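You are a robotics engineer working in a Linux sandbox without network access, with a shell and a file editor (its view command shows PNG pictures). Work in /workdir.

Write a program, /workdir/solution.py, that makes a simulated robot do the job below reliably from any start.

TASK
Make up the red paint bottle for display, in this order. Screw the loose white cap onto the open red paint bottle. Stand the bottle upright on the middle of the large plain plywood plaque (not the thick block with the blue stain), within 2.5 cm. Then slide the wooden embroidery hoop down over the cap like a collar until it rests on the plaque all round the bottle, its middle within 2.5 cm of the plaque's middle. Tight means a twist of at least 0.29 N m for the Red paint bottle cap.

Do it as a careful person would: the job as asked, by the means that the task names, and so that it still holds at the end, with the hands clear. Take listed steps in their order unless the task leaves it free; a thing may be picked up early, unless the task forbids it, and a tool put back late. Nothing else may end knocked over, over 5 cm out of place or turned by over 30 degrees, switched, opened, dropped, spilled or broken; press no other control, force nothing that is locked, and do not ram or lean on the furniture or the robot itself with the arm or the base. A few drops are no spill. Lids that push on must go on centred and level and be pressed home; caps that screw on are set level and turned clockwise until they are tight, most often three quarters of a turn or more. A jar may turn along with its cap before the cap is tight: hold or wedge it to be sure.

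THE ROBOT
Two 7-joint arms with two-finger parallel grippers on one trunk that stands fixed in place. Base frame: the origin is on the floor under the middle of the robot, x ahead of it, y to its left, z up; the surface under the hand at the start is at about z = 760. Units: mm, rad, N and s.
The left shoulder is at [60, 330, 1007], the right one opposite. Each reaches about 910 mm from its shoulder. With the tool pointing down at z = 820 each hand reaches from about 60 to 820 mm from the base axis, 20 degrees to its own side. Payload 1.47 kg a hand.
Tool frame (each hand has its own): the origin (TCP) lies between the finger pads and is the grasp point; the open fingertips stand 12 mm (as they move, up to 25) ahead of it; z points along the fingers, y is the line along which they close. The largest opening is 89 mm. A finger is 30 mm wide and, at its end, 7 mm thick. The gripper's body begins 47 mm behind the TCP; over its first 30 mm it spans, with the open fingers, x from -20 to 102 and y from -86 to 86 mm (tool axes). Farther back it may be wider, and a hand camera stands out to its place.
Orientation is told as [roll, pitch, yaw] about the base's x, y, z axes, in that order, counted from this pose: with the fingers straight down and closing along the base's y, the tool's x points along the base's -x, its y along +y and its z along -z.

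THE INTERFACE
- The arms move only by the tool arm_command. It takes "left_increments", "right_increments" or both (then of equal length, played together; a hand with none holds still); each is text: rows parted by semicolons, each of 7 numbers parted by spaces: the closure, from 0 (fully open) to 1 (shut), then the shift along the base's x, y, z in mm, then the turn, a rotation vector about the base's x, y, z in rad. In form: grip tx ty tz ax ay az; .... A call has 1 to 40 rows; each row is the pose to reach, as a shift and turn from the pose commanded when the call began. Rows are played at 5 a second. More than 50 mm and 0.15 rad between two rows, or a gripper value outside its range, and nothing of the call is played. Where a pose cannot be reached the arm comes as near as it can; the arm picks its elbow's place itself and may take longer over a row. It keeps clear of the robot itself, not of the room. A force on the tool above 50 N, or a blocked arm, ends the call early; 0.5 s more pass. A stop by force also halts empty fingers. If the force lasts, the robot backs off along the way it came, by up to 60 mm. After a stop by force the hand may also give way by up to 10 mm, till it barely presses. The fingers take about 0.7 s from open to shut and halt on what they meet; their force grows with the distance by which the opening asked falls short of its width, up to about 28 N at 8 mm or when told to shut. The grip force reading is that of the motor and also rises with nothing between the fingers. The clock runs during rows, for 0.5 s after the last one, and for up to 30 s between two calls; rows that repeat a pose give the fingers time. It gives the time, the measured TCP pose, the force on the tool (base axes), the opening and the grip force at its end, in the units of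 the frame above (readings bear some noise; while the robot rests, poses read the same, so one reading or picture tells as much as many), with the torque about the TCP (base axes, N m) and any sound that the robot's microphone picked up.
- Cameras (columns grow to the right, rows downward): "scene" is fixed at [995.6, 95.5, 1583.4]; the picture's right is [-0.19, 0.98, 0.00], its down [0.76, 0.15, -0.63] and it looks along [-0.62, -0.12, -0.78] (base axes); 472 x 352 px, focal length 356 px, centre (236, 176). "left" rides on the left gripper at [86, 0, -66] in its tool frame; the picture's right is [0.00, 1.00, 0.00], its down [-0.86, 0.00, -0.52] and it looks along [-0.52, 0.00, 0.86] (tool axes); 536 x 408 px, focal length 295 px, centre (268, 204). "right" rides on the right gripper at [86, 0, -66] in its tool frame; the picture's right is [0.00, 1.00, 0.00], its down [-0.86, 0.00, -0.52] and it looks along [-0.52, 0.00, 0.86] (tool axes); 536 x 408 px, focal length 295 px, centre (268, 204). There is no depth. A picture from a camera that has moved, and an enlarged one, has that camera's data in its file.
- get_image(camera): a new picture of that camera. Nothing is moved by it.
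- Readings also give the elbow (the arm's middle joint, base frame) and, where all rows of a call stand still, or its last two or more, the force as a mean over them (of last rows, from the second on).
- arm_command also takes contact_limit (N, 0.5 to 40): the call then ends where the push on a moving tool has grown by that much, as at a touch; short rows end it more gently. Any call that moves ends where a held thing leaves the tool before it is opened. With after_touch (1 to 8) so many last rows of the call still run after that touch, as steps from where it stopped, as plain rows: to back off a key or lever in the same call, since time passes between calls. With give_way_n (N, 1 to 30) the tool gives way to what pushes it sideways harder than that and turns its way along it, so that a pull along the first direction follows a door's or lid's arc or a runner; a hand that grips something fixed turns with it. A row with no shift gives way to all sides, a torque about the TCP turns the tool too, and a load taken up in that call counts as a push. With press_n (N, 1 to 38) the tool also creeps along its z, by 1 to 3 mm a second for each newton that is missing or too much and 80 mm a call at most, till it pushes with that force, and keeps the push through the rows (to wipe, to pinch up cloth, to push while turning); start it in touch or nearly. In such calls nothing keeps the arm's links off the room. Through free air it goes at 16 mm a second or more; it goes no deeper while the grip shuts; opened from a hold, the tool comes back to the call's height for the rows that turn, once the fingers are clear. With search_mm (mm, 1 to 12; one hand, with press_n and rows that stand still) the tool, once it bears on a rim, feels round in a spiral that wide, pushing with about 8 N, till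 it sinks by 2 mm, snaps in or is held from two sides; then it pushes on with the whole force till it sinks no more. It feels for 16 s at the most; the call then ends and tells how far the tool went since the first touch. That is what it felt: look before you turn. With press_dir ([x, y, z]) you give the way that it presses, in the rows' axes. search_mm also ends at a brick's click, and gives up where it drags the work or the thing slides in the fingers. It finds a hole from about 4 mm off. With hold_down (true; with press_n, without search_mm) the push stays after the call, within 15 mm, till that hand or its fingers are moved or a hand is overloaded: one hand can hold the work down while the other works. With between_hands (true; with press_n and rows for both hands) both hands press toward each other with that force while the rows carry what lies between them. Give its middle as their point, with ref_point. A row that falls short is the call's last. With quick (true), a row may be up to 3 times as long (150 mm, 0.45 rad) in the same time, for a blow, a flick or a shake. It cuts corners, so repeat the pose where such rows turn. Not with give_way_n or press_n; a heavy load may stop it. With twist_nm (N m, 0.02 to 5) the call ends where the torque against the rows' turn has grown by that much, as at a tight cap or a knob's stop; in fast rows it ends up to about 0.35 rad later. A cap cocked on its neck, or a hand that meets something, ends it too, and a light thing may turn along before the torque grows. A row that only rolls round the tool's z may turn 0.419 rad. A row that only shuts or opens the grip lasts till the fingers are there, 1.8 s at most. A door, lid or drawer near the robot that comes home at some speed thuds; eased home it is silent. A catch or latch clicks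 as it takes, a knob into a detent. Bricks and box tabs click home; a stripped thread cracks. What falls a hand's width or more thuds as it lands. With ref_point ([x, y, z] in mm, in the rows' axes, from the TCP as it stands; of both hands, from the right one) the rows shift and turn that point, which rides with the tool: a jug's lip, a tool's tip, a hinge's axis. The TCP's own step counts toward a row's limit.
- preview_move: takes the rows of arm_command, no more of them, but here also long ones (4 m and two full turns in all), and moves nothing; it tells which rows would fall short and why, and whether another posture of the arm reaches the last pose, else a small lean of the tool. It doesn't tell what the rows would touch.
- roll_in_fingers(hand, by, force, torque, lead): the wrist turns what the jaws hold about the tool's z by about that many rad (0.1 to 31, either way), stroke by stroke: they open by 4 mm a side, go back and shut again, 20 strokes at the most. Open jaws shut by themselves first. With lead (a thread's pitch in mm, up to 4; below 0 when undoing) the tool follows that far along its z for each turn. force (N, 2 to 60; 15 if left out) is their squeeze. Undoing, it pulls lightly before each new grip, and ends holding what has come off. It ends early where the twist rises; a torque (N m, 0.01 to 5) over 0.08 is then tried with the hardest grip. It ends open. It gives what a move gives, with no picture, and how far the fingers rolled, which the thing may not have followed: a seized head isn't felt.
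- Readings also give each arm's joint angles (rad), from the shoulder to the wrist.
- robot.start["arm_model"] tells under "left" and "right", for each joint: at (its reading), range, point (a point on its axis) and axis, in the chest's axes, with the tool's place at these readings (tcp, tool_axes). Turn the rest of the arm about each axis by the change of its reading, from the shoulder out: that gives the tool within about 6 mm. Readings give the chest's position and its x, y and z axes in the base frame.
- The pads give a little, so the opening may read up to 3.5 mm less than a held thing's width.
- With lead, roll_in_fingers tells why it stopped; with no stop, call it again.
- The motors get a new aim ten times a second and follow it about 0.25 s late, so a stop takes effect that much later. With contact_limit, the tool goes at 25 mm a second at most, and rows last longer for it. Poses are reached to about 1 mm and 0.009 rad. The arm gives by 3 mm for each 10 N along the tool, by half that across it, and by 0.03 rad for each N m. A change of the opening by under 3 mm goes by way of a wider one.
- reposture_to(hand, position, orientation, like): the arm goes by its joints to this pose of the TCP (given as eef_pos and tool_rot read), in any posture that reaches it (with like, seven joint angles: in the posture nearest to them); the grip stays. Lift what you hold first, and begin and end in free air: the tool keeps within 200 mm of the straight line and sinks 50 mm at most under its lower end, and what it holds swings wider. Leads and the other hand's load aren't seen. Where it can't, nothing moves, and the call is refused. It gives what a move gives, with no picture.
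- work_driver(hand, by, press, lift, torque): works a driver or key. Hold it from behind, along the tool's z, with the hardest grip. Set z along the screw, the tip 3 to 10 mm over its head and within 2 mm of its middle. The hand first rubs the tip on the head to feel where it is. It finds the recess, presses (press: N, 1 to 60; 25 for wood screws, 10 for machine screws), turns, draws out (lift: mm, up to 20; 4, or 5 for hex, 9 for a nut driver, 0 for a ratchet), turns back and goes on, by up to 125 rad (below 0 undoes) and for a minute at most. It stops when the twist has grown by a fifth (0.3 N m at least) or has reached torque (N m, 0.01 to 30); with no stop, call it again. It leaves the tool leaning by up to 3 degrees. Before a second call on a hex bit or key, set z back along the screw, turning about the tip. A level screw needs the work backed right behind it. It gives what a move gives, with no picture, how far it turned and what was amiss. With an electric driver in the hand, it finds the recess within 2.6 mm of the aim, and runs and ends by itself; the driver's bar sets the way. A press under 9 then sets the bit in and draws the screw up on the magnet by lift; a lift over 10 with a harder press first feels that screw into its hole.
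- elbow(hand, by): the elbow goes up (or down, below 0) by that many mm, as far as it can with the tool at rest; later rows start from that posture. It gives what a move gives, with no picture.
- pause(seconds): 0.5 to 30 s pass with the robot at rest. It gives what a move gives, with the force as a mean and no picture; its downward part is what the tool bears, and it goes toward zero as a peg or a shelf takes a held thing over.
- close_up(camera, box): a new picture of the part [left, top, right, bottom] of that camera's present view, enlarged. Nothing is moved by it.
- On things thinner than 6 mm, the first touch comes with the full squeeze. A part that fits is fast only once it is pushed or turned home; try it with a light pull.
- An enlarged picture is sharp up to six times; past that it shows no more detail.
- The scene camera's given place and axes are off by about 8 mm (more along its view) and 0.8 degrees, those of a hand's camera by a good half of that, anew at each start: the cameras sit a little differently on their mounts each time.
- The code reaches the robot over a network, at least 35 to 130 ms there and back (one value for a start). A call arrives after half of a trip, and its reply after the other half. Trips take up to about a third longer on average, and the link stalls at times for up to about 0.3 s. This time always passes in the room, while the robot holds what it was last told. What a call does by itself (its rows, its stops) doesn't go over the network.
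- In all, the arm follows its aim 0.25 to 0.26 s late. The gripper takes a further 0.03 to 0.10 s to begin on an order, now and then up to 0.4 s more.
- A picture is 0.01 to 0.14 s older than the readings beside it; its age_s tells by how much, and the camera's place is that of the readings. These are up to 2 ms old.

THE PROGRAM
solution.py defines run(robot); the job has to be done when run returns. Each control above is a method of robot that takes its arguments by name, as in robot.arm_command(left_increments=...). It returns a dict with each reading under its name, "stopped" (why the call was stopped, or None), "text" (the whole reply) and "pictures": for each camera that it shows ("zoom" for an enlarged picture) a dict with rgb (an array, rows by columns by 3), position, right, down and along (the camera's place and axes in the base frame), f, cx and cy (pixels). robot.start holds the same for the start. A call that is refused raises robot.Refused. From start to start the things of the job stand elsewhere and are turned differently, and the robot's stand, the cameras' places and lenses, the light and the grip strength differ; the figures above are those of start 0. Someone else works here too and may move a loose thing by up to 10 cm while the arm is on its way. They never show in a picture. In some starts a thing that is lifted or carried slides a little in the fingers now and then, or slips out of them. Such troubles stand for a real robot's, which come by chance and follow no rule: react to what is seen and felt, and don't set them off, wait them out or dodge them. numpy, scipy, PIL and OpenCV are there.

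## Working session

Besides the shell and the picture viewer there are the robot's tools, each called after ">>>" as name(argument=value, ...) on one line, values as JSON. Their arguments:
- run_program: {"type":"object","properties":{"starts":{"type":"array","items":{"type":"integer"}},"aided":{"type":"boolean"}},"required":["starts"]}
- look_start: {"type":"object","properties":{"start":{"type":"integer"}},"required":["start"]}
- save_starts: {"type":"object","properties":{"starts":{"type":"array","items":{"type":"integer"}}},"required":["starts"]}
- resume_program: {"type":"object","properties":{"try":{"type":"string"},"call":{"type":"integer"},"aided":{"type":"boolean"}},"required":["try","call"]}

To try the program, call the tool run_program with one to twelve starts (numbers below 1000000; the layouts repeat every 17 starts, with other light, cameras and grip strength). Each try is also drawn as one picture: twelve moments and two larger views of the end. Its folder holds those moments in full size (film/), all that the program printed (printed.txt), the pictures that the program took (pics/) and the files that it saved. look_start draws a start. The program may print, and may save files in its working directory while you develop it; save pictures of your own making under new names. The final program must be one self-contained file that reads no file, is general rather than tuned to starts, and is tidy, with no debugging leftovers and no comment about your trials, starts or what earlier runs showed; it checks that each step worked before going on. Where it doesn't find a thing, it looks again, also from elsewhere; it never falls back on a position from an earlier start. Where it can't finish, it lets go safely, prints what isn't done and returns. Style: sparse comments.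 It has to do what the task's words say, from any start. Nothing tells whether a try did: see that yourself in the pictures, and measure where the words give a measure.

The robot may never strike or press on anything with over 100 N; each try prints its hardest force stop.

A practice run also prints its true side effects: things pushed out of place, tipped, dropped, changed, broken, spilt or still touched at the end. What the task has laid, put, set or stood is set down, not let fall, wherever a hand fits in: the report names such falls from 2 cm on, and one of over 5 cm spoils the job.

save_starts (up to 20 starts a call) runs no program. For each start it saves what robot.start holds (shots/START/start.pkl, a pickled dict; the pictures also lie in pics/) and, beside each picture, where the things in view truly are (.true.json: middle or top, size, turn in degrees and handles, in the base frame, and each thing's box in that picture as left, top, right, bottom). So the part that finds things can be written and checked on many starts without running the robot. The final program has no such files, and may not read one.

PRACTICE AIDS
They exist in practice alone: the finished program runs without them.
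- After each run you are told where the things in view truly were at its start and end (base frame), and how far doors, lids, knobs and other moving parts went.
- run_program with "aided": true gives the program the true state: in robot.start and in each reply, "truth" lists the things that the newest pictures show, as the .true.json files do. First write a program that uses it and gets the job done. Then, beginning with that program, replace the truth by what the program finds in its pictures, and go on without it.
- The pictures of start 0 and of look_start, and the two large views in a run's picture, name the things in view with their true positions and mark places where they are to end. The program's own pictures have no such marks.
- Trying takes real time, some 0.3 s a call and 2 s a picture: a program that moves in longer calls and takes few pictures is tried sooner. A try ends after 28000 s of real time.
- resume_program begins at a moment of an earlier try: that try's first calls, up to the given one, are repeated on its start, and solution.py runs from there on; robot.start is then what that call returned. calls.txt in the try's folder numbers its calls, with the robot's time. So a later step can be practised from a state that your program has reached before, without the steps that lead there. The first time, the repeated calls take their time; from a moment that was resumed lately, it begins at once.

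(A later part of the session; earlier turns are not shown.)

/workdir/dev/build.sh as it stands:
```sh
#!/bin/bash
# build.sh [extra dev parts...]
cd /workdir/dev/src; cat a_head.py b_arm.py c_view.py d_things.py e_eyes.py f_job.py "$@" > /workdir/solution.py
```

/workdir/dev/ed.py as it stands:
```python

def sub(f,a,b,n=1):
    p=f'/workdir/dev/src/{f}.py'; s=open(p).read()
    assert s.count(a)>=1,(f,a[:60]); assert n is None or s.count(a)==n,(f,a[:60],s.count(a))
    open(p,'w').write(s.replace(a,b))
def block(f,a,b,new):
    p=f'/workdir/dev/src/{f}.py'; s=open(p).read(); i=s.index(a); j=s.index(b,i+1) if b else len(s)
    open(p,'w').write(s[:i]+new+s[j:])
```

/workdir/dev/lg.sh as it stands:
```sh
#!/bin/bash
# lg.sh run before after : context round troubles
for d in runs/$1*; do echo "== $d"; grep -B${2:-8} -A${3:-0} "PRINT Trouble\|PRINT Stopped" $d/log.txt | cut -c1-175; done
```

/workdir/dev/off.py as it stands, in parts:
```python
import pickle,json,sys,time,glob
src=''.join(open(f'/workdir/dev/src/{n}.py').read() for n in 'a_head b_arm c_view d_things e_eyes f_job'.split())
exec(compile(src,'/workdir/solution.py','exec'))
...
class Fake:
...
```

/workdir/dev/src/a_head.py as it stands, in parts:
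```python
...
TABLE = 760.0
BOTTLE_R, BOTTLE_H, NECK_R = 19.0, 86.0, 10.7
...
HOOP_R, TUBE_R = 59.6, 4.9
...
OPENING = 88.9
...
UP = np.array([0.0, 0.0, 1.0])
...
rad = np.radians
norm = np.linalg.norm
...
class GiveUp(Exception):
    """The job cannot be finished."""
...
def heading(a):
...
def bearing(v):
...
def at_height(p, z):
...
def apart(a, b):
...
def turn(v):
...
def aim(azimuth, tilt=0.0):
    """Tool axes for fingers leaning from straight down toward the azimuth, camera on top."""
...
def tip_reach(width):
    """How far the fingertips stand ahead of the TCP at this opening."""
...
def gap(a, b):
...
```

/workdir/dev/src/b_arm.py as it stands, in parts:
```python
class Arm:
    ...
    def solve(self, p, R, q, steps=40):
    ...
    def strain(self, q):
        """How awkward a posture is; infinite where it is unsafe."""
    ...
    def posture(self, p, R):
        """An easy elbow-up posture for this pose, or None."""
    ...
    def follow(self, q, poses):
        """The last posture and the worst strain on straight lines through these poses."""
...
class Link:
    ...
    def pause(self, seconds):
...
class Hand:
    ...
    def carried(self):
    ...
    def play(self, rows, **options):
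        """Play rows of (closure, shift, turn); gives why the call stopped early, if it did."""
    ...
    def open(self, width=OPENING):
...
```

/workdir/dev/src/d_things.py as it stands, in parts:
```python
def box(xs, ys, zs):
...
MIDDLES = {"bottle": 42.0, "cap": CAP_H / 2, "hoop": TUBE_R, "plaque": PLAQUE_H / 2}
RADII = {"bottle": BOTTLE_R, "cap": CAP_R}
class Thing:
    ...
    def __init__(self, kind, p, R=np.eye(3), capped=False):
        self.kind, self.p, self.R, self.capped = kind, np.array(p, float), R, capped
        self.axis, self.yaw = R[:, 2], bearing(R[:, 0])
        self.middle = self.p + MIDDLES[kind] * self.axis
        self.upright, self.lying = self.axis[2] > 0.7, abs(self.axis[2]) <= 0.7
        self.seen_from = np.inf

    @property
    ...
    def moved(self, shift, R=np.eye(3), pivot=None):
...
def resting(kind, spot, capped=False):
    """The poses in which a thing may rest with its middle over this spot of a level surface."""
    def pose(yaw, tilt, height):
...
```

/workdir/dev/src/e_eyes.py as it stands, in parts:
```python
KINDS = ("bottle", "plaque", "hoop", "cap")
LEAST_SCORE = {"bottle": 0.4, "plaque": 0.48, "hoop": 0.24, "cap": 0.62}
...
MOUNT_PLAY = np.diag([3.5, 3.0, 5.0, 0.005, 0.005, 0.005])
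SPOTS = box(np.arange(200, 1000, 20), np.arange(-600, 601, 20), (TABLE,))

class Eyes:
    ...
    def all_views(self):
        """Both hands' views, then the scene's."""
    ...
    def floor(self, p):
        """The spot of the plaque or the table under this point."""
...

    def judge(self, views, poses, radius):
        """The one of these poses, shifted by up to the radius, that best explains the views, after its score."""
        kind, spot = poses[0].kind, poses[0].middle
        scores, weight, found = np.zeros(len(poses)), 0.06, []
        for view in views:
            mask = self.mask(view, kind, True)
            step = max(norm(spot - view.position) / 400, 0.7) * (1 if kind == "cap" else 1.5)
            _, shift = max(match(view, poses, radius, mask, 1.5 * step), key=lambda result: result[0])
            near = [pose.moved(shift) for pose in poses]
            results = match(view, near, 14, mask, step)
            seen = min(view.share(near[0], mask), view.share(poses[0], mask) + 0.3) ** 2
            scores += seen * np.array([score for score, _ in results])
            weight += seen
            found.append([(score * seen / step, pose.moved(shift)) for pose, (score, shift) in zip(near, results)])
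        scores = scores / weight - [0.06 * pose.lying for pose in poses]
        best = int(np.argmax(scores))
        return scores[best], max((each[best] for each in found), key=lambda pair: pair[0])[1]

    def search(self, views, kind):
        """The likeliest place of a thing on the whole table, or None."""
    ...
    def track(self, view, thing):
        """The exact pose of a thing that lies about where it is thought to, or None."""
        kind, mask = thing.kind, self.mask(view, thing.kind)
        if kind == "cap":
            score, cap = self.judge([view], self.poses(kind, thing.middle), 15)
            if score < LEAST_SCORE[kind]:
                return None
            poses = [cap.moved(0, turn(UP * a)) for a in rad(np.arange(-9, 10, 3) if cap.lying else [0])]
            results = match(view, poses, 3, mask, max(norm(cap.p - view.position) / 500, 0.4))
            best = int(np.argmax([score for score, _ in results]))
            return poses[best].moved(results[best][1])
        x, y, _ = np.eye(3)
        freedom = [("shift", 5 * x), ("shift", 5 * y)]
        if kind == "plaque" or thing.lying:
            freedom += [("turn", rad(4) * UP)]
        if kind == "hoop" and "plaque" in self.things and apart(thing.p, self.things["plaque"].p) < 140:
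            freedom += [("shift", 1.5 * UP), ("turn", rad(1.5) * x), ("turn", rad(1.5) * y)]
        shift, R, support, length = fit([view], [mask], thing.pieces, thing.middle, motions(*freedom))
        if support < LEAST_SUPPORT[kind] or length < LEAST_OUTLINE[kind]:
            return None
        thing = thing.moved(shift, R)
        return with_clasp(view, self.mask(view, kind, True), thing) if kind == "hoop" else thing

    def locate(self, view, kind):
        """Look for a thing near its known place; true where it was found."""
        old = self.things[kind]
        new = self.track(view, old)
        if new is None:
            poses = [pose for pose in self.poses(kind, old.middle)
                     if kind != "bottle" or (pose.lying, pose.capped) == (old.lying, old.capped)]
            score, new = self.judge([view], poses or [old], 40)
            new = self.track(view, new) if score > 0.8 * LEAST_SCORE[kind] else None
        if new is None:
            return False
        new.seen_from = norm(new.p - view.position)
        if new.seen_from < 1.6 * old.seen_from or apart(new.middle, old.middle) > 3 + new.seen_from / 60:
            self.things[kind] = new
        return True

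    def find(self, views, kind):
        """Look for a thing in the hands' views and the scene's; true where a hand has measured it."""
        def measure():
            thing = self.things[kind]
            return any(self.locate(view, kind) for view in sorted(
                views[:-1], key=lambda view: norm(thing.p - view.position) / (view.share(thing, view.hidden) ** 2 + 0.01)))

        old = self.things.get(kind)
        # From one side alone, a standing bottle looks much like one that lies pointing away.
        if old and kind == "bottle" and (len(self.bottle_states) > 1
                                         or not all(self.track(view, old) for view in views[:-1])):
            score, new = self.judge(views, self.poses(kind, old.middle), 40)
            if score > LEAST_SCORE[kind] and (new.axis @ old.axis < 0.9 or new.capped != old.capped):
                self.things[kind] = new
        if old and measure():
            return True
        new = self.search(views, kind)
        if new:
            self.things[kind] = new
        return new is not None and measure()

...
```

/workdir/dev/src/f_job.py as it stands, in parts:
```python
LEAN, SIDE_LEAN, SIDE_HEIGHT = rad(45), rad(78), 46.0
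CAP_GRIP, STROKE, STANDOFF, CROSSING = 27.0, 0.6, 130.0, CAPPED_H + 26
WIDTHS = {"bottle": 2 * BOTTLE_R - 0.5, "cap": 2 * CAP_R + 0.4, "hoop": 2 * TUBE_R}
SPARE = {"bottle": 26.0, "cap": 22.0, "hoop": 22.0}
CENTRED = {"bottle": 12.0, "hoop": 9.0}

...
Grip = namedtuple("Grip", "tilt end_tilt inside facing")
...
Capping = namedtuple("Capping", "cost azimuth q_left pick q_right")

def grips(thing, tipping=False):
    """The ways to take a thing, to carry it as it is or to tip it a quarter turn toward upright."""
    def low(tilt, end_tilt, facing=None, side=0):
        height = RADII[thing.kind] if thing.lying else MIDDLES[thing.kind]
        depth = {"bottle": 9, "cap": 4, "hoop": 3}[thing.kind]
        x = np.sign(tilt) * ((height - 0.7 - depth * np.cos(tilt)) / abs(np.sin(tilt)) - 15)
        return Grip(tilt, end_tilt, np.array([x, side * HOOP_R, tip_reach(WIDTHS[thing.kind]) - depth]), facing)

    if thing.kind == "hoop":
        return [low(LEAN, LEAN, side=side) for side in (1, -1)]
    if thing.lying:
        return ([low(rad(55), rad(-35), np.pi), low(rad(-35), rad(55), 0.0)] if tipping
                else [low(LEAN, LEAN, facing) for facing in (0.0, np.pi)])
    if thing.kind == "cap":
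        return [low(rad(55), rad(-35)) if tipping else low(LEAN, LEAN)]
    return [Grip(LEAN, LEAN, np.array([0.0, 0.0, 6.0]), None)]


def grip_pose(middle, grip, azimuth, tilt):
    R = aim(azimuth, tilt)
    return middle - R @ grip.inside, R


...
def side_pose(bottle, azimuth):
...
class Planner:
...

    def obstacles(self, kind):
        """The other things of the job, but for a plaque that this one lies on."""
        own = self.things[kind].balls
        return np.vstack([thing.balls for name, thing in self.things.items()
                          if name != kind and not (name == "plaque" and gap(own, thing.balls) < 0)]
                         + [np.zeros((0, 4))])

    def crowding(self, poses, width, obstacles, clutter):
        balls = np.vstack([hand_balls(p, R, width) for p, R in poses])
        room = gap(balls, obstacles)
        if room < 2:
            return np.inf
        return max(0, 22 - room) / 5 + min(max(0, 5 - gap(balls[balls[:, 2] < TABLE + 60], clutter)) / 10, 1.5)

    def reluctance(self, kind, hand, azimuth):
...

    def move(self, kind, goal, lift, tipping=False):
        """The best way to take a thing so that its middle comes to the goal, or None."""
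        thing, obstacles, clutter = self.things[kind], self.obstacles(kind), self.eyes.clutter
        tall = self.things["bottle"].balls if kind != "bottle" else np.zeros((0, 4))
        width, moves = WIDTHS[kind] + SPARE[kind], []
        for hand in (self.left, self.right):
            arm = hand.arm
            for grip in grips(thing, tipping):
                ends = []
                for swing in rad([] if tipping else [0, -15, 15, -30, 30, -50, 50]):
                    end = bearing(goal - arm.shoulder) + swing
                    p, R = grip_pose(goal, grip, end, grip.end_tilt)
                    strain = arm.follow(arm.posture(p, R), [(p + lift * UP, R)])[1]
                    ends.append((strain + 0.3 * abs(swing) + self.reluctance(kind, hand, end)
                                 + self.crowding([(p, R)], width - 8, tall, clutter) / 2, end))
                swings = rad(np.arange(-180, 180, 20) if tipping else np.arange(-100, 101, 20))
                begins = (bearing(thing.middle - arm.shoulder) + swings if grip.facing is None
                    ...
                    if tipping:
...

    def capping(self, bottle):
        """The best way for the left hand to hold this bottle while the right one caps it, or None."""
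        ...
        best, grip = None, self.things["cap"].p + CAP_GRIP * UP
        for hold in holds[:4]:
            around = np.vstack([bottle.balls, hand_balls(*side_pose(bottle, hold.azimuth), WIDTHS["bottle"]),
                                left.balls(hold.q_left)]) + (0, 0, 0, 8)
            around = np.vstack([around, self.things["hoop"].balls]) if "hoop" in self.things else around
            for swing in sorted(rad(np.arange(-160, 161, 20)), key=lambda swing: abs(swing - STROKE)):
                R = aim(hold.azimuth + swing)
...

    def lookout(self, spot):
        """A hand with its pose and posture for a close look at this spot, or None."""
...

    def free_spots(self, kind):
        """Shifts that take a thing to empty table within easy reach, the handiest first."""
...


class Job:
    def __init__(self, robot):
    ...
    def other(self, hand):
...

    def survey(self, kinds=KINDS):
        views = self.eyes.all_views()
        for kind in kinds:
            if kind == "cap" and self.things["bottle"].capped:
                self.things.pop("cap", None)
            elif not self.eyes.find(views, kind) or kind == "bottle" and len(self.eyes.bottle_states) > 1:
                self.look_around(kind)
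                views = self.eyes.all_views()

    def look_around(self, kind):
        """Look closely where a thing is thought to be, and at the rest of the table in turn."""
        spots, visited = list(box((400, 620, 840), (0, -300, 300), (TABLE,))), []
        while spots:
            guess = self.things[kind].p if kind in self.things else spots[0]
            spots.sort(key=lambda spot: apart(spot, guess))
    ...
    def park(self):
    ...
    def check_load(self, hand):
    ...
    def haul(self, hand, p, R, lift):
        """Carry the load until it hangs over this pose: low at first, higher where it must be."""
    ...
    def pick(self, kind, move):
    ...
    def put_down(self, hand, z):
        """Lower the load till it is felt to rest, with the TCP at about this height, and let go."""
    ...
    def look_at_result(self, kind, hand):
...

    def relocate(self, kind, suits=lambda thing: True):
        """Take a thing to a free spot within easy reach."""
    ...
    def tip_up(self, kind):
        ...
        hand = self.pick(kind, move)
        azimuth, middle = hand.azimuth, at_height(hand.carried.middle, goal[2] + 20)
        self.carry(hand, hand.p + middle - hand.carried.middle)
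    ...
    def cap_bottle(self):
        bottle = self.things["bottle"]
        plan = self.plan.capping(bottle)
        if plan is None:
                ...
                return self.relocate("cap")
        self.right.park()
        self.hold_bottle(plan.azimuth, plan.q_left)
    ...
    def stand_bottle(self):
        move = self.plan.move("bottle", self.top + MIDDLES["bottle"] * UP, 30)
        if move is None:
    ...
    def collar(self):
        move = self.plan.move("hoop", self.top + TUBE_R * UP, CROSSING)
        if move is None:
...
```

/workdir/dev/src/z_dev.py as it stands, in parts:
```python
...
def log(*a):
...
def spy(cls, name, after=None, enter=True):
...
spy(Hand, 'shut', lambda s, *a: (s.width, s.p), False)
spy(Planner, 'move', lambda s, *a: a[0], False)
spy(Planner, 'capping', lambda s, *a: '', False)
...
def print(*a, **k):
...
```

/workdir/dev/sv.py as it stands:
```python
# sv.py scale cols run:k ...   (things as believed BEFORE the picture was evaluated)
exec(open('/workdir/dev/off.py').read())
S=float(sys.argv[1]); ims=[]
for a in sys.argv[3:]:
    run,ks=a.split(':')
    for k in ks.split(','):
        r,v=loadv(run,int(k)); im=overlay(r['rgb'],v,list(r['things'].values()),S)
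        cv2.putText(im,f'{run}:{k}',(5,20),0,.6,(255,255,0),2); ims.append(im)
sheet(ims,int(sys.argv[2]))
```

```bash
cd /workdir && python - <<'EOF'
exec(open('dev/ed.py').read())
sub('e_eyes','SPOTS = box(','CLOSE = 340.0\nSPOTS = box(')
sub('e_eyes','''            score, cap = self.judge([view], self.poses(kind, thing.middle), 15)
''','''            score, cap = self.judge([view], self.rivals(view, thing), 15)
''')
sub('e_eyes','''            poses = [pose for pose in self.poses(kind, old.middle)
                     if kind != "bottle" or (pose.lying, pose.capped) == (old.lying, old.capped)]
            score, new = self.judge([view], poses or [old], 40)
''','''            score, new = self.judge([view], self.rivals(view, old), 40)
''')
sub('e_eyes','''    def judge(self''','''    def rivals(self, view, thing):
        """The poses that one view can tell apart: which way up a thing is shows only in a cap from close by."""
        poses = self.poses(thing.kind, thing.middle)
        if thing.kind == "cap" and norm(thing.p - view.position) < CLOSE:
            return poses
        return [pose for pose in poses if pose.stance == thing.stance] or poses

    def judge(self''')
sub('d_things','''        self.seen_from = np.inf
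''','''        self.stance, self.seen_from = (self.upright, self.lying, capped), np.inf
''')
block('e_eyes','''        old = self.things.get(kind)
        # From''','''        if old and measure():''','''        old = self.things.get(kind)
        if old and (kind == "cap" and old.seen_from > CLOSE or kind == "bottle" and (
                len(self.bottle_states) > 1 or not all(self.track(view, old) for view in views[:-1]))):
            score, new = self.judge(views, self.poses(kind, old.middle), 40)
            if score > LEAST_SCORE[kind] and (new.stance != old.stance or new.lying):
                self.things[kind] = new
''')
block('f_job','    def survey(self','    def look_around','''    def survey(self, kinds=KINDS):
        views = self.eyes.all_views()
        for kind in kinds:
            if kind == "cap" and self.things["bottle"].capped:
                self.things.pop("cap", None)
            elif not self.eyes.find(views, kind) or self.doubtful(self.things[kind]):
                self.look_around(kind)
                views = self.eyes.all_views()

    def doubtful(self, thing):
        return (thing.kind == "bottle" and len(self.eyes.bottle_states) > 1
                or not thing.upright and thing.seen_from > CLOSE)

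''')
block('f_job','def grips(','def grip_pose','''def grips(thing, tipping=False):
    """The ways to take a thing, to carry it as it is or to tip it a quarter turn toward upright."""
    def low(tilt, end_tilt, facing=None, side=0):
        height = (RADII[thing.kind] if thing.lying else MIDDLES[thing.kind]) - 0.7
        depth = {"bottle": 9, "cap": 4, "hoop": 3}[thing.kind] if tilt else height
        x = np.sign(tilt) * ((height - depth * np.cos(tilt)) / abs(np.sin(tilt)) - 15) if tilt else 0
        return Grip(tilt, end_tilt, np.array([x, side * HOOP_R, tip_reach(WIDTHS[thing.kind]) - depth]), facing)

    if tipping:
        return ([low(rad(55), rad(-35), np.pi), low(rad(-35), rad(55), 0.0)] if thing.lying
                else [low(rad(55), rad(-35))])
    if thing.kind == "bottle" and thing.upright:
        return [Grip(LEAN, LEAN, np.array([0.0, 0.0, 6.0]), None)]
    return [low(tilt, tilt, facing, side) for tilt in (LEAN, 0.0)
            for facing in ((0.0, np.pi) if thing.lying else (None,))
            for side in ((1, -1) if thing.kind == "hoop" else (0,))]


''')
block('f_job','    def obstacles(self','    def crowding','''    def obstacles(self, own):
        """The other things of the job, but for a plaque that this one lies on."""
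        return np.vstack([thing.balls for kind, thing in self.things.items()
                          if kind != own.kind and not (kind == "plaque" and gap(own.balls, thing.balls) < 0)])

''')
sub('f_job','''    def move(self, kind, goal, lift, tipping=False):''','''    def move(self, thing, goal, lift=30, tipping=False):''')
sub('f_job','''        thing, obstacles, clutter = self.things[kind], self.obstacles(kind), self.eyes.clutter
''','''        kind, obstacles, clutter = thing.kind, self.obstacles(thing), self.eyes.clutter
''')
sub('f_job','''ends.append((strain + 0.3 * abs(swing) + ''','''ends.append((strain + 0.3 * abs(swing) + 0.5 * (grip.tilt == 0) + ''')
block('f_job','    def lookout(self','    def free_spots','''    def tipping(self, thing):
        height = MIDDLES[thing.kind] if thing.lying else RADII[thing.kind]
        return self.move(thing, self.eyes.floor(thing.middle) + height * UP, tipping=True)

    def lookout(self, spot):
        """A hand with its pose and posture, over empty table, for a close look at this spot; or None."""
        bare = SPOTS[self.eyes.bare]
        for back in (70, 150, 240):
            for hand in sorted((self.left, self.right), key=lambda hand: apart(spot, hand.arm.shoulder)):
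                for azimuth in bearing(spot - hand.arm.shoulder) + rad([0, 45, -45, 90, -90]):
                    p, R = at_height(spot - back * heading(azimuth), TABLE + 170), aim(azimuth, LEAN)
                    q = hand.arm.posture(p, R) if (norm((bare - p)[:, :2], axis=1) < 90).sum() > 25 else None
                    if q is not None:
                        return hand, p, R, q
        return None

''')
block('f_job','    def free_spots','class Job','''    def free_spots(self, thing):
        """Shifts that take a thing to empty table within easy reach, the handiest first."""
        clutter, shifts = self.eyes.clutter, []
        others = np.vstack([other.balls for kind, other in self.things.items() if kind != thing.kind])
        handy = (self.left.arm.shoulder + self.right.arm.shoulder) / 2 + (410, -170 if thing.kind == "cap" else -50, 0)
        spots = SPOTS[self.eyes.bare & (norm((SPOTS - handy)[:, :2], axis=1) < 330)]
        for spot in sorted(spots, key=lambda spot: apart(spot, handy) + 0.6 * apart(spot, thing.p)):
            shift = at_height(spot - thing.middle, TABLE - self.eyes.floor(thing.middle)[2])
            balls = thing.moved(shift).balls
            if (len(shifts) < 15 and norm(shift) > 40 and all(norm(shift - other) > 45 for other in shifts)
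                    and gap(balls, clutter) > 15 and gap(balls, others) > (30 if thing.kind == "hoop" else 65)):
                shifts.append(shift)
        return shifts

    def relocation(self, thing, suits=lambda thing: True):
        """A move to a free spot that suits what comes next, with its shift; or None."""
        for shift in self.free_spots(thing):
            move = self.move(thing, thing.middle + shift)
            if move and suits(thing.moved(shift, turn(UP * (move.end - move.begin)))):
                return move, shift
        return None


''')
block('f_job','    def relocate(self','        azimuth, middle = hand.azimuth','''    def relocate(self, kind, suits=None):
        """Take a thing to a free spot within easy reach."""
        thing = self.things[kind]
        found = self.plan.relocation(thing, suits or (lambda thing: True))
        if found is None:
            raise GiveUp(f"no hand can bring the {kind} within easy reach")
        move, shift = found
        path = np.vstack([thing.moved(shift * t).balls for t in np.linspace(0, 1, 12)])
        clear = gap(path, np.vstack([self.plan.obstacles(thing), self.eyes.clutter])) > 8
        hand = self.pick(kind, move)
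        p, R = grip_pose(thing.middle + shift, move.grip, move.end, move.grip.end_tilt)
        self.haul(hand, p, R, 4 if clear and kind == "bottle" else 28)
        self.put_down(hand, p[2])
        self.look_at_result(kind, hand)

    def tip_up(self, kind):
        """Turn a fallen bottle or cap a quarter turn toward upright."""
        thing, move = self.things[kind], self.plan.tipping(self.things[kind])
        if move is None:
            return self.relocate(kind, self.plan.tipping)
        goal = self.eyes.floor(thing.middle) + (MIDDLES[kind] if thing.lying else RADII[kind]) * UP
        hand = self.pick(kind, move)
''')
sub('f_job','self.plan.move("bottle", self.top + MIDDLES["bottle"] * UP, 30)','self.plan.move(self.things["bottle"], self.top + MIDDLES["bottle"] * UP)')
sub('f_job','self.plan.move("hoop", ','self.plan.move(self.things["hoop"], ')
sub('f_job','list(box((400, 620, 840), (0, -300, 300), (TABLE,)))','list(box((360, 560, 760, 940), (0, -250, 250), (TABLE,)))')
sub('z_dev',"spy(Planner, 'move', lambda s, *a: a[0], False)","spy(Planner, 'move', lambda s, *a: a[0].kind, False)")
EOF
cat > dev/t.py <<'EOF'
exec(open('/workdir/dev/off.py').read())
rng=np.random.default_rng(int(sys.argv[1]))
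for n in map(int,sys.argv[2:]):
    job=Job(Fake(n)); job.look_around=lambda kind: print('  LOOK AROUND',kind); job.survey(); T=dict(job.things); print(n,{k:(t.p.round(),t.stance) for k,t in T.items() if k in('cap','bottle')})
    for kind,mode in (('cap','lying'),('cap','down'),('cap','up'),('bottle','lying')):
        out=[]
        while len(out)<8:
            job.things.clear(); job.things.update(T)
            if kind=='bottle': job.things.pop('cap'); c=T['bottle'].p+(T['plaque'].p-T['bottle'].p)*rng.uniform(0,1)+np.r_[rng.normal(0,40,2),0]
            else: c=T['bottle'].p+np.r_[rng.normal(0,100,2),0]
            if not job.eyes.bare[np.argmin(norm(SPOTS-c,axis=1))] and job.eyes.floor(c)[2]==TABLE: continue
            ps=resting(kind,job.eyes.floor(c),kind=='bottle'); th={'lying':ps[rng.integers(1,24)],'down':ps[-1],'up':ps[0]}[mode]
            if min(gap(th.balls,o.balls) for k,o in job.things.items() if k!=kind and k!='plaque')<0: continue
            job.things[kind]=th; t=time.time()
            if mode=='up':
                m=job.plan.capping(T['bottle']); r=m or job.plan.relocation(T['bottle'],job.plan.capping) or job.plan.relocation(th)
            else:
                m=job.plan.tipping(th); r=m or job.plan.relocation(th,job.plan.tipping)
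            out.append('T%.1f'%m.cost if m else 'R%.1f'%r[0].cost if r else f'NONE{th.middle.round()[:2]}y{np.degrees(bearing(th.axis)):.0f}g{gap(th.balls,job.plan.obstacles(th)):.0f}')
            if time.time()-t>6: out[-1]+='(%ds)'%(time.time()-t)
        print('  ',kind,mode,*out)
EOF
(python dev/t.py 1 14 2 9 > /tmp/a.txt 2>&1 & python dev/t.py 2 3 11 16 > /tmp/b.txt 2>&1; wait); cat /tmp/a.txt /tmp/b.txt
```

```text
  LOOK AROUND cap
14 {'bottle': (array([301., -55., 760.]), (np.True_, np.False_, False)), 'cap': (array([ 364., -242.,  760.]), (np.True_, np.False_, False))}
   cap lying R2.0 R2.3 R3.4 NONE[337. -26.]y135g12(6s) R3.2 R4.8 R4.2 R4.5
   cap down T0.4 R2.0 R5.3 R0.7 R6.1 T2.0 R2.3 R2.4
   cap up R0.9 R0.9 R0.9 R0.9(7s) R0.5(28s) R1.3 R0.9 R0.9
   bottle lying R0.9 R0.6 NONE[643.  -9.]y-135g6(6s) T0.7 NONE[611. -41.]y-105g11(6s) R3.7 T2.3 T0.2
2 {'bottle': (array([440., -85., 760.]), (np.True_, np.False_, False)), 'cap': (array([ 569., -153.,  760.]), (np.True_, np.False_, False))}
   cap lying R2.5 R0.6 R1.3 R0.6 NONE[ 592. -237.]y-165g181(11s) T3.6 NONE[ 499. -169.]y-120g67(10s) R2.2
   cap down R3.7 T1.1 R2.5 R3.3 T3.6 T2.4 T0.3 T2.9
   cap up T4.8 T5.2 T2.0 T2.5 T4.8 T2.0 R1.1(28s) R0.9
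   bottle lying T1.0 R0.6 R1.2 NONE[522. -93.]y-165g91(7s) R0.7(7s) R0.6 NONE[ 506. -136.]y-165g138(9s) R1.2
9 {'bottle': (array([575.,  98., 760.]), (np.True_, np.False_, False)), 'cap': (array([ 617., -104.,  760.]), (np.True_, np.False_, False))}
   cap lying R4.4 R0.7(9s) NONE[627. -16.]y-30g92(8s) NONE[611. 139.]y-30g18(6s) T0.2 R0.6 R0.8 R0.6(7s)
   cap down R0.7 R1.3 R3.6 R0.5 R0.6 R1.4 R0.5 T3.9
   cap up T5.1 T4.4 NONE[885.  28.]y0g42(41s) R0.5(31s) R0.7(31s) T4.4 R4.4(25s) T7.8
   bottle lying R1.9 R2.1 R1.1 R0.7 R0.6 R1.1 NONE[619.   7.]y30g118(12s) R1.1
3 {'bottle': (array([314., -49., 760.]), (np.True_, np.False_, False)), 'cap': (array([ 371., -151.,  760.]), (np.True_, np.False_, False))}
   cap lying R2.3 T1.3 R0.8 R0.6 R2.4 R2.5 NONE[333. -16.]y-60g4(8s) R2.5
   cap down T0.4 R1.3 T3.1 R1.1 NONE[338. 131.]y0g4 T1.2 T1.0 T1.2
   cap up R0.9 R1.2 R0.9 R0.9 R0.9 R1.0 R0.9 R0.9
   bottle lying R1.2 R0.7 T1.1 T2.5 T0.7 R1.1 R0.6 T0.3
11 {'bottle': (array([462., -23., 760.]), (np.True_, np.False_, False)), 'cap': (array([ 418., -100.,  760.]), (np.True_, np.False_, False))}
   cap lying T2.8 R1.7 R2.3 R2.2 R4.0 R0.5 R4.9 T1.9
   cap down R0.5 T1.4 T1.0 T4.3 T1.9 T1.0 R3.2 T3.1
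   cap up T5.7 T3.9 T3.9 T4.3 T4.2 T3.9 T3.9 T3.9
   bottle lying R0.7 R0.8 T0.2 T0.3 R0.5 R0.5 R1.1 NONE[633.   2.]y-60g1(6s)
16 {'bottle': (array([353.,  68., 760.]), (np.True_, np.False_, False)), 'cap': (array([ 521., -152.,  760.]), (np.True_, np.False_, False))}
   cap lying R2.5 T0.3 R0.6 R0.6 T0.4 T3.8 R0.6 R1.7
   cap down T0.3 R2.1 T0.3 T0.4 T1.8 T0.4 T6.9 R1.2
   cap up R0.9 R0.9 R0.9 R1.0 R1.0 R0.9 R1.0 R0.9
   bottle lying R1.1 T2.6 T0.2 R0.7 T2.2 R0.6 T0.3 R1.0
```

```bash
cd /workdir && cat > dev/t.py <<'EOF'
exec(open('/workdir/dev/off.py').read())
job=Job(Fake(2)); arm=job.right.arm; print(arm.limits.T)
rng=np.random.default_rng(0)
def anyq(p,R):
    best=None
    for _ in range(12):
        q=arm.solve(p,R,np.r_[rng.uniform(-1,1),rng.uniform(-.3,.8),rng.uniform(-.5,.5),2,rng.uniform(-3,3),rng.uniform(.3,1.8),rng.uniform(-3,3)])
        if arm.strain(q)<arm.strain(best): best=q
    return best
for spot in ((420,-100),(480,-60),(560,0),(560,-200)):
  print(spot,'out',round(np.degrees(bearing(np.r_[spot,0]-arm.shoulder))))
  for t0,t1 in ((55,-35),(-35,55)):
    row=[]
    for sw in range(-180,180,20):
        m=np.r_[spot,774.]; az=bearing(m-arm.shoulder)+rad(sw); g=Grip(0,0,np.array([-2,0,20.]),None)
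        p,R=grip_pose(m,g,az,rad(t0)); p1,R1=grip_pose(m,g,az,rad(t1))
        way=[(p-130*R[:,2],R),(p,R),(p1+30*UP,R1),(p1,R1),(p1-130*R1[:,2],R1)]
        q=arm.posture(p,R); s=arm.follow(q,way)[1]
        q2=anyq(p,R); s2=arm.follow(q2,way)[1]
        row.append(f"{sw}:{'-' if q is None else '%.1f'%s}/{'-' if q2 is None else '%.1f'%s2}")
    print('  ',t0,*row)
EOF
python dev/t.py
```

```text
[[-3.05 -2.02 -3.05 -0.05 -3.05 -1.66 -3.05]
 [ 3.05  2.06  3.05  3.16  3.05  3.11  3.05]]
(420, -100) out 33
   55 -180:-/inf -160:inf/inf -140:inf/inf -120:0.7/0.5 -100:0.5/0.9 -80:1.2/1.2 -60:inf/inf -40:inf/inf -20:inf/inf 0:-/- 20:inf/inf 40:1.5/1.6 60:0.8/0.7 80:0.6/0.4 100:0.5/0.6 120:0.9/1.0 140:inf/inf 160:inf/inf
   -35 -180:-/inf -160:inf/inf -140:inf/inf -120:0.9/0.8 -100:0.7/0.5 -80:1.3/1.2 -60:inf/inf -40:inf/inf -20:inf/inf 0:inf/inf 20:inf/inf 40:1.6/1.6 60:0.8/0.8 80:0.7/0.4 100:0.7/0.5 120:0.9/1.1 140:inf/inf 160:inf/inf
(480, -60) out 33
   55 -180:-/- -160:-/- -140:inf/inf -120:inf/inf -100:0.2/0.8 -80:0.2/0.3 -60:1.2/1.3 -40:1.4/1.4 -20:inf/inf 0:-/inf 20:inf/inf 40:1.3/1.5 60:0.5/0.5 80:0.2/0.2 100:0.2/0.2 120:inf/inf 140:inf/inf 160:-/-
   -35 -180:-/inf -160:inf/inf -140:inf/inf -120:inf/inf -100:0.2/inf -80:0.3/0.4 -60:1.2/1.3 -40:1.5/1.6 -20:inf/inf 0:inf/inf 20:inf/inf 40:1.3/1.4 60:0.5/0.4 80:0.2/0.2 100:0.2/0.2 120:inf/inf 140:inf/inf 160:inf/inf
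(560, 0) out 33
   55 -180:-/- -160:-/- -140:-/- -120:-/- -100:inf/inf -80:0.6/0.7 -60:inf/inf -40:inf/inf -20:-/inf 0:-/inf 20:inf/inf 40:inf/inf 60:inf/inf 80:0.6/0.7 100:inf/inf 120:-/- 140:-/- 160:-/-
   -35 -180:-/inf -160:inf/inf -140:inf/inf -120:inf/inf -100:inf/inf -80:inf/inf -60:inf/inf -40:-/- -20:-/- 0:-/- 20:-/- 40:-/- 60:inf/inf 80:0.6/0.6 100:inf/inf 120:inf/inf 140:inf/inf 160:inf/inf
(560, -200) out 15
   55 -180:-/- -160:-/- -140:-/inf -120:inf/inf -100:0.2/0.2 -80:0.2/0.1 -60:0.4/0.4 -40:inf/inf -20:inf/inf 0:-/inf 20:inf/inf 40:inf/inf 60:0.4/0.3 80:0.2/0.2 100:0.2/0.2 120:inf/inf 140:-/inf 160:-/-
   -35 -180:-/inf -160:inf/inf -140:inf/inf -120:inf/inf -100:0.1/0.2 -80:0.2/0.2 -60:0.3/0.3 -40:inf/inf -20:inf/inf 0:inf/inf 20:inf/inf 40:inf/inf 60:0.3/0.4 80:0.2/0.3 100:0.1/0.2 120:inf/inf 140:inf/inf 160:inf/inf
```

```bash
cd /workdir && python - <<'EOF'
exec(open('dev/ed.py').read())
block('f_job','    def obstacles(self','    def crowding','''    def obstacles(self, kind):
        """What a hand that takes this thing must not touch, and what it had better keep off."""
        others = [thing.balls for name, thing in self.things.items() if name not in (kind, "plaque")]
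        return np.vstack(others), np.vstack([self.eyes.clutter, self.things["plaque"].balls])

''')
sub('f_job','''        kind, obstacles, clutter = thing.kind, self.obstacles(thing), self.eyes.clutter
''','''        kind, (obstacles, clutter) = thing.kind, self.obstacles(thing.kind)
''')
sub('f_job','''                for swing in rad([] if tipping else [0, -15, 15, -30, 30, -50, 50]):
''','''                for swing in rad([] if tipping else CROSSWISE if thing.lying else OUTWARD):
''')
sub('f_job','self.crowding([(p, R)], width - 8, tall, clutter) / 2','self.crowding([(p, R)], width - 8, tall, clutter[:0]) / 2')
sub('f_job','CENTRED = {','OUTWARD, CROSSWISE = (0, -15, 15, -30, 30, -50, 50), (-80, 80, -100, 100, -60, 60)\nCENTRED = {')
block('f_job','    def capping(self','        for hold in holds[:4]:','''    def holds(self, bottle):
        """The ways for the left hand to hold this bottle while the right one caps it, the best first."""
        left, right, holds = self.left.arm, self.right.arm, []
        (obstacles, clutter), over = self.obstacles("bottle"), bottle.p + (BOTTLE_H + 15) * UP
        for azimuth in rad(np.arange(-135, -14, 15)):
            p, R = side_pose(bottle, azimuth)
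            way = [(p + t * (25 * UP - 70 * heading(azimuth)), R) for t in (0, 0.5, 1)]
            cost = self.crowding(way, OPENING, obstacles, clutter) + self.reluctance("bottle", self.left, azimuth)
            if np.isfinite(cost):
                q_left, q_right = left.posture(p, R), right.posture(over, aim(azimuth))
                cost += left.follow(q_left, [way[2], (way[2][0] + 120 * UP, R)])[1] + 0.5 * abs(azimuth + rad(80))
                cost += right.follow(q_right, [(over, aim(azimuth + s * STROKE)) for s in (1, -1)])[1]
                holds.append(Capping(cost, azimuth, q_left, azimuth, q_right))
        return sorted((hold for hold in holds if np.isfinite(hold.cost)), key=lambda hold: hold.cost)

    def capping(self, holds, cap):
        """The best of these holds together with a way to take the cap from the table, or None."""
        left, right, bottle, clutter = self.left.arm, self.right.arm, self.things["bottle"], self.obstacles("cap")[1]
        best, grip, over = None, cap.p + CAP_GRIP * UP, bottle.p + (BOTTLE_H + 15) * UP
''')
sub('f_job','''            around = np.vstack([around, self.things["hoop"].balls]) if "hoop" in self.things else around
''','''            around = np.vstack([around, self.things["hoop"].balls])
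''')
block('f_job','    def relocate(self','        hand = self.pick(kind, move)','''    def relocate(self, kind, suits=lambda thing: True, make_room=True):
        """Take a thing to a free spot within easy reach, or else a neighbour that is in the way."""
        thing = self.things[kind]
        found = self.plan.relocation(thing, suits)
        if found is None:
            for name in set(self.things) - self.placed - {kind, "plaque"} if make_room else ():
                if gap(thing.balls, self.things[name].balls) < 40:
                    return self.relocate(name, make_room=False)
            raise GiveUp(f"no hand can bring the {kind} within easy reach")
        move, shift = found
        path = np.vstack([thing.moved(shift * t).balls for t in np.linspace(0, 1, 12)])
        clear = gap(path, np.vstack(self.plan.obstacles(kind))) > 8
''')
block('f_job','        plan = self.plan.capping(bottle)','        self.right.park()','''        holds = self.plan.holds(bottle)
        if not holds:
            return self.relocate("bottle", self.plan.holds)
        plan = holds[0] if bottle.capped else self.plan.capping(holds, self.things["cap"])
        if plan is None:
            return self.relocate("cap", lambda cap: self.plan.capping(holds, cap))
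''')
EOF
cat > dev/t.py <<'EOF'
exec(open('/workdir/dev/off.py').read())
rng=np.random.default_rng(int(sys.argv[1]))
for n in map(int,sys.argv[2:]):
    job=Job(Fake(n)); job.look_around=lambda kind: print('  LOOK AROUND',kind); job.survey(); T=dict(job.things); print(n,{k:t.p.round() for k,t in T.items() if k in('cap','bottle')})
    if not job.plan.holds(T['bottle']):
        m,sh=job.plan.relocation(T['bottle'],job.plan.holds); T['bottle']=job.things['bottle']=T['bottle'].moved(sh); c=job.plan.capping(job.plan.holds(T['bottle']),T['cap']); print('  reloc',T['bottle'].p,c and c.cost)
    for kind,mode in (('cap','lying'),('cap','down'),('cap','up'),('bottle','lying')):
        out=[]
        while len(out)<8:
            job.things.clear(); job.things.update(T)
            if kind=='bottle': job.things.pop('cap'); c=T['bottle'].p+(T['plaque'].p-T['bottle'].p)*rng.uniform(0,1)+np.r_[rng.normal(0,40,2),0]
            else: c=T['bottle'].p+np.r_[rng.normal(0,100,2),0]
            if not job.eyes.bare[np.argmin(norm(SPOTS-c,axis=1))] and job.eyes.floor(c)[2]==TABLE: continue
            ps=resting(kind,job.eyes.floor(c),kind=='bottle'); th={'lying':ps[rng.integers(1,24)],'down':ps[-1],'up':ps[0]}[mode]
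            if min(gap(th.balls,o.balls) for k,o in job.things.items() if k!=kind and k!='plaque')<0: continue
            job.things[kind]=th; t=time.time()
            if mode=='up':
                h=job.plan.holds(T['bottle']); m=job.plan.capping(h,th); r=m or (job.plan.relocation(th,lambda c:job.plan.capping(h,c)) if h else job.plan.relocation(T['bottle'],job.plan.holds))
            else:
                m=job.plan.tipping(th); r=m or job.plan.relocation(th,job.plan.tipping)
            out.append('T%.1f'%m.cost if m else 'R%.1f'%r[0].cost if r else f'NONE{th.middle.round()[:2]}y{np.degrees(bearing(th.axis)):.0f}g{gap(th.balls,job.plan.obstacles(kind)[0]):.0f}')
            if time.time()-t>6: out[-1]+='(%ds)'%(time.time()-t)
        print('  ',kind,mode,*out)
EOF
(python dev/t.py 1 14 2 9 > /tmp/a.txt 2>&1 & python dev/t.py 2 3 11 16 > /tmp/b.txt 2>&1; wait); cat /tmp/a.txt /tmp/b.txt
```

```text
  LOOK AROUND cap
14 {'bottle': array([301., -55., 760.]), 'cap': array([ 364., -242.,  760.])}
  reloc [460. -60. 760.] 2.963819169260431
   cap lying R3.6 T1.2 R1.4 NONE[496. -31.]y135g12 R1.0 R3.2 R4.1 R2.9
   cap down R3.9 T0.6 T0.9 T0.4 T2.7 T3.2 R1.9 T0.3
   cap up R0.6 T1.7 T1.7 T1.7 R1.3 T6.0 T3.2 T1.9
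   bottle lying R0.8 R0.9 R0.8 T1.2 T0.2 R0.9 T0.2 R0.8
2 {'bottle': array([440., -85., 760.]), 'cap': array([ 569., -153.,  760.])}
   cap lying R0.9 R0.8 R4.0 T3.5 R1.0 R1.0 R1.0 R3.4
   cap down R0.6 T6.0 T1.1 R2.3 R3.2 T3.6 T2.4 T0.3
   cap up T2.0 T4.8 T5.2 T2.0 T2.5 T4.8 T2.0 R1.1
   bottle lying R1.5 R0.9 T0.5 R0.9 R1.0 R0.9 R0.8 R1.0
9 {'bottle': array([575.,  98., 760.]), 'cap': array([ 617., -104.,  760.])}
   cap lying R4.5 NONE[562.  32.]y150g33 T1.2 T2.2 R4.3 R1.0 T0.2 R0.8
   cap down T0.3 R1.3 R0.5 T3.6 R1.4 T1.0 T3.9 T0.3
   cap up T4.4 T4.9 R0.5 R1.2 R1.1 R0.5 T6.4 T4.7
   bottle lying R1.9(6s) R1.2 R1.1 R1.8 R0.9 R0.9 R0.9 R1.6
3 {'bottle': array([314., -49., 760.]), 'cap': array([ 371., -151.,  760.])}
  reloc [460. -40. 760.] 2.090167528900331
   cap lying R1.6 R0.9 R0.9 R0.9 R1.6 R3.8 R3.3 R0.9
   cap down R2.1 T0.3 R0.6 T3.9 T0.9 T0.3 T0.5 T1.2
   cap up T1.8 T2.0 T4.3 T5.3 R2.9 R0.6 T1.8 T4.3
   bottle lying R1.3 R1.0 R0.9 T0.5 R1.7 R0.9 T1.6 T1.1
11 {'bottle': array([462., -23., 760.]), 'cap': array([ 418., -100.,  760.])}
   cap lying R1.4 R1.4 R4.4 R0.8 T0.4 R0.9 R2.7 NONE[387. -27.]y75g40
   cap down R1.7 T2.7 T1.1 T0.6 T5.4 T1.4 R0.5 T1.4
   cap up T3.9 T4.0 R0.9 R0.6 R3.2 T3.9 T5.7 T3.9
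   bottle lying R0.9 R1.0 T0.6 R1.2 R1.0 R1.2 R1.1 T1.2
16 {'bottle': array([353.,  68., 760.]), 'cap': array([ 521., -152.,  760.])}
  reloc [460. -40. 760.] 1.8227230735836502
   cap lying R1.0 R1.4 T1.1 R1.3 T1.3 R1.0 R1.1 T0.8
   cap down R0.5 T0.3 R0.9 T4.4 T3.4 R0.9 T2.4 R0.5
   cap up T3.4 T1.8 T3.1 T2.0 T3.1 T2.0 T2.2 T2.2
   bottle lying T0.6 R1.0 NONE[846.  13.]y75g367 R0.9 T0.2 T0.3 R0.8 NONE[832.  36.]y60g350
```

```bash
cd /workdir && cat > dev/src/z_fault.py <<'EOF'


# ---- dev fault injection ----
import os, re
_m = re.search(r'start(\d+)', os.getcwd())
_key = None


def fault_setup(job):
    s = job.link.now
    key = round(s['left_eef_pos'][0] + s['right_eef_pos'][1] + s['left_eef_pos'][2], 1)
    name = FAULTS.get(int(_m[1])) if _m else FAULTS.get(key, FAULTS.get('all'))
    log('FAULT', name, os.getcwd(), key)
    if not name:
        return
    state = dict(done=False)
    carry = Job.carry

    def drop(hand, tilt=0.0, axis=None, d=(0, 0, 0)):
        state['done'] = True
        log('INJECT drop', name)
        load = hand.load
        p, R = hand.p, hand.R
        if tilt or any(d):
            w = rad(tilt) * (hand.R[:, 1] if axis is None else axis)
            m = hand.carried.middle
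            hand.move(m + d + turn(w) @ (p - m), turn(w) @ R)
        hand.open(hand.width + 25)
        hand.link.pause(1)
        hand.move(hand.p + 40 * UP - 30 * hand.R[:, 2])
        hand.play([(1.0, (0, 0, 0), (0, 0, 0))] * 2)
        hand.load = load
        job.check_load(hand)

    def faulty(self, hand, p, R=None, **k):
        t = hand.carried
        b = self.things['bottle']
        if not state['done']:
            z = t.p[2] - TABLE
            if t.kind == 'cap':
                if name == 'cap_high' and z > 85: drop(hand)
                if name == 'cap_high_tilt' and z > 85: drop(hand, 25)
                if name == 'cap_neck' and z < 100 and apart(t.p, b.p) < 5: drop(hand)
                if name == 'cap_neck_off' and z < 100 and apart(t.p, b.p) < 5: drop(hand, d=(5, 2, 0))
                if name == 'cap_side' and z > 12: drop(hand, -65, d=(0, 0, 12))
                if name.startswith('cocked') and z < 100 and apart(t.p, b.p) < 5:
                    state['done'] = True
                    w = rad(float(name[6:])) * hand.R[:, 1]
                    r = carry(self, hand, t.p + (p - hand.p) + turn(w) @ (hand.p - t.p), turn(w) @ R)
                    hand.settle = lambda *a: hand.__dict__.pop('settle')
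                    return r
            if t.kind == 'bottle' and t.capped:
                if name == 'bottle_low' and z > 20: drop(hand)
                if name == 'bottle_tilt' and z > 20 and apart(t.p, self.top) < 110: drop(hand, -30)
                if name == 'bottle_side' and z > 20 and apart(t.p, self.top) < 110: drop(hand, 30, heading(hand.azimuth))
                if name == 'bottle_edge' and z > 20 and apart(t.p, self.top) < 110: drop(hand, d=(self.top - t.p) * (.5, .5, 0))
                if name == 'bottle_plaque' and z > 20 and apart(t.p, self.top) < 10: drop(hand, -30)
            if t.kind == 'hoop':
                if name == 'hoop_near' and z > 100: drop(hand)
                if name == 'hoop_half' and z > 100: drop(hand, d=at_height(self.top - t.p, 0) * (1 - 62 / apart(self.top, t.p)))
                if name == 'hoop_third' and z > 100: drop(hand, d=at_height(self.top - t.p, 0) * (1 - 42 / apart(self.top, t.p)))
                if name == 'hoop_over' and z > 100 and apart(t.p, self.top) < 10: drop(hand)
        return carry(self, hand, p, R, **k)
    Job.carry = faulty
    if name.startswith('moved_'):
        kind = name[6:]
        f = {'plaque': 'stand_bottle', 'cap': 'cap_bottle', 'bottle': 'cap_bottle'}[kind]
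        old = getattr(Job, f)

        def lie(self):
            if not state['done']:
                state['done'] = True
                self.things[kind] = self.things[kind].moved(np.array([-45., -60, 0]), turn(UP * .3))
            return old(self)
        setattr(Job, f, lie)


_init2 = Job.__init__


def init2(self, robot):
    _init2(self, robot)
    fault_setup(self)


Job.__init__ = init2
EOF
cat > dev/fb.sh <<'EOF'
#!/bin/bash
# fb.sh "{0:'cap_high',...}"
cd /workdir; echo "FAULTS = $1" > dev/src/z_list.py; dev/build.sh z_dev.py z_list.py z_fault.py
EOF
chmod +x dev/fb.sh; dev/fb.sh "{0:'cap_high',6:'cap_neck',12:'cap_side','all':'cap_high'}"
```

```text
(no output)
```

>>> run_program(starts=[6,12], aided=true)

```text
start 6: the program ran to its end; ended at 369 s after 283 calls; force stops 0; side effects: none; picture: runs/012_start6/film.png
truly, at the start (base frame, mm): red paint bottle middle [450.0, -169.0, 803.0], turned -16.0 degrees; plywood plaque middle [818.0, 8.0, 764.0], turned 140.0 degrees; embroidery hoop middle [463.0, 135.0, 765.0], turned -17.0 degrees; Red paint bottle cap middle [570.0, -150.0, 767.0], turned -90.0 degrees
truly, at the end (base frame, mm): red paint bottle middle [818.0, 8.0, 812.0], turned 13.0 degrees; plywood plaque middle [818.0, 8.0, 764.0], turned 140.0 degrees; embroidery hoop middle [820.0, 9.0, 774.0], turned -39.0 degrees; rubber stamp middle [690.0, -385.0, 774.0], turned -104.0 degrees; plywood tag middle [700.0, -510.0, 762.0], turned -109.0 degrees
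truly, parts that move: charm organiser right clip turns from 0 (shut) to 100 (open) degrees: -0 at the start, -0 to -0 on the way, -0 at the end; right chest buckle turns from 170 (shut) to 0 (open) degrees: 22 at the start, 22 to 22 on the way, 22 at the end
Trouble: the cap slipped out of the fingers.
Trouble: the bottle is not where it was.
Trouble: the bottle is not where it was.
Trouble: the hoop is not where it was.
The bottle is capped, stands on the plaque and wears the hoop.

start 12: the program ran to its end; ended at 330 s after 235 calls; force stops 0; side effects: none; picture: runs/012_start12/film.png
truly, at the start (base frame, mm): red paint bottle middle [591.0, 35.0, 803.0], turned -75.0 degrees; plywood plaque middle [719.0, 89.0, 764.0], turned -52.0 degrees; embroidery hoop middle [596.0, 308.0, 765.0], turned -86.0 degrees; Red paint bottle cap middle [620.0, -200.0, 767.0], turned -90.0 degrees
truly, at the end (base frame, mm): red paint bottle middle [719.0, 89.0, 812.0], turned -79.0 degrees; plywood plaque middle [719.0, 89.0, 764.0], turned -52.0 degrees; embroidery hoop middle [725.0, 88.0, 774.0], turned -84.0 degrees; rubber stamp middle [740.0, -435.0, 774.0], turned -104.0 degrees
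truly, parts that move: right chest buckle turns from 170 (shut) to 0 (open) degrees: 22 at the start, 22 to 22 on the way, 22 at the end; charm organiser right clip turns from 0 (shut) to 100 (open) degrees: -0 at the start, -0 to -0 on the way, -0 at the end
Trouble: the cap slipped out of the fingers.
Trouble: the hoop slipped out of the fingers.
The bottle is capped, stands on the plaque and wears the hoop.
```

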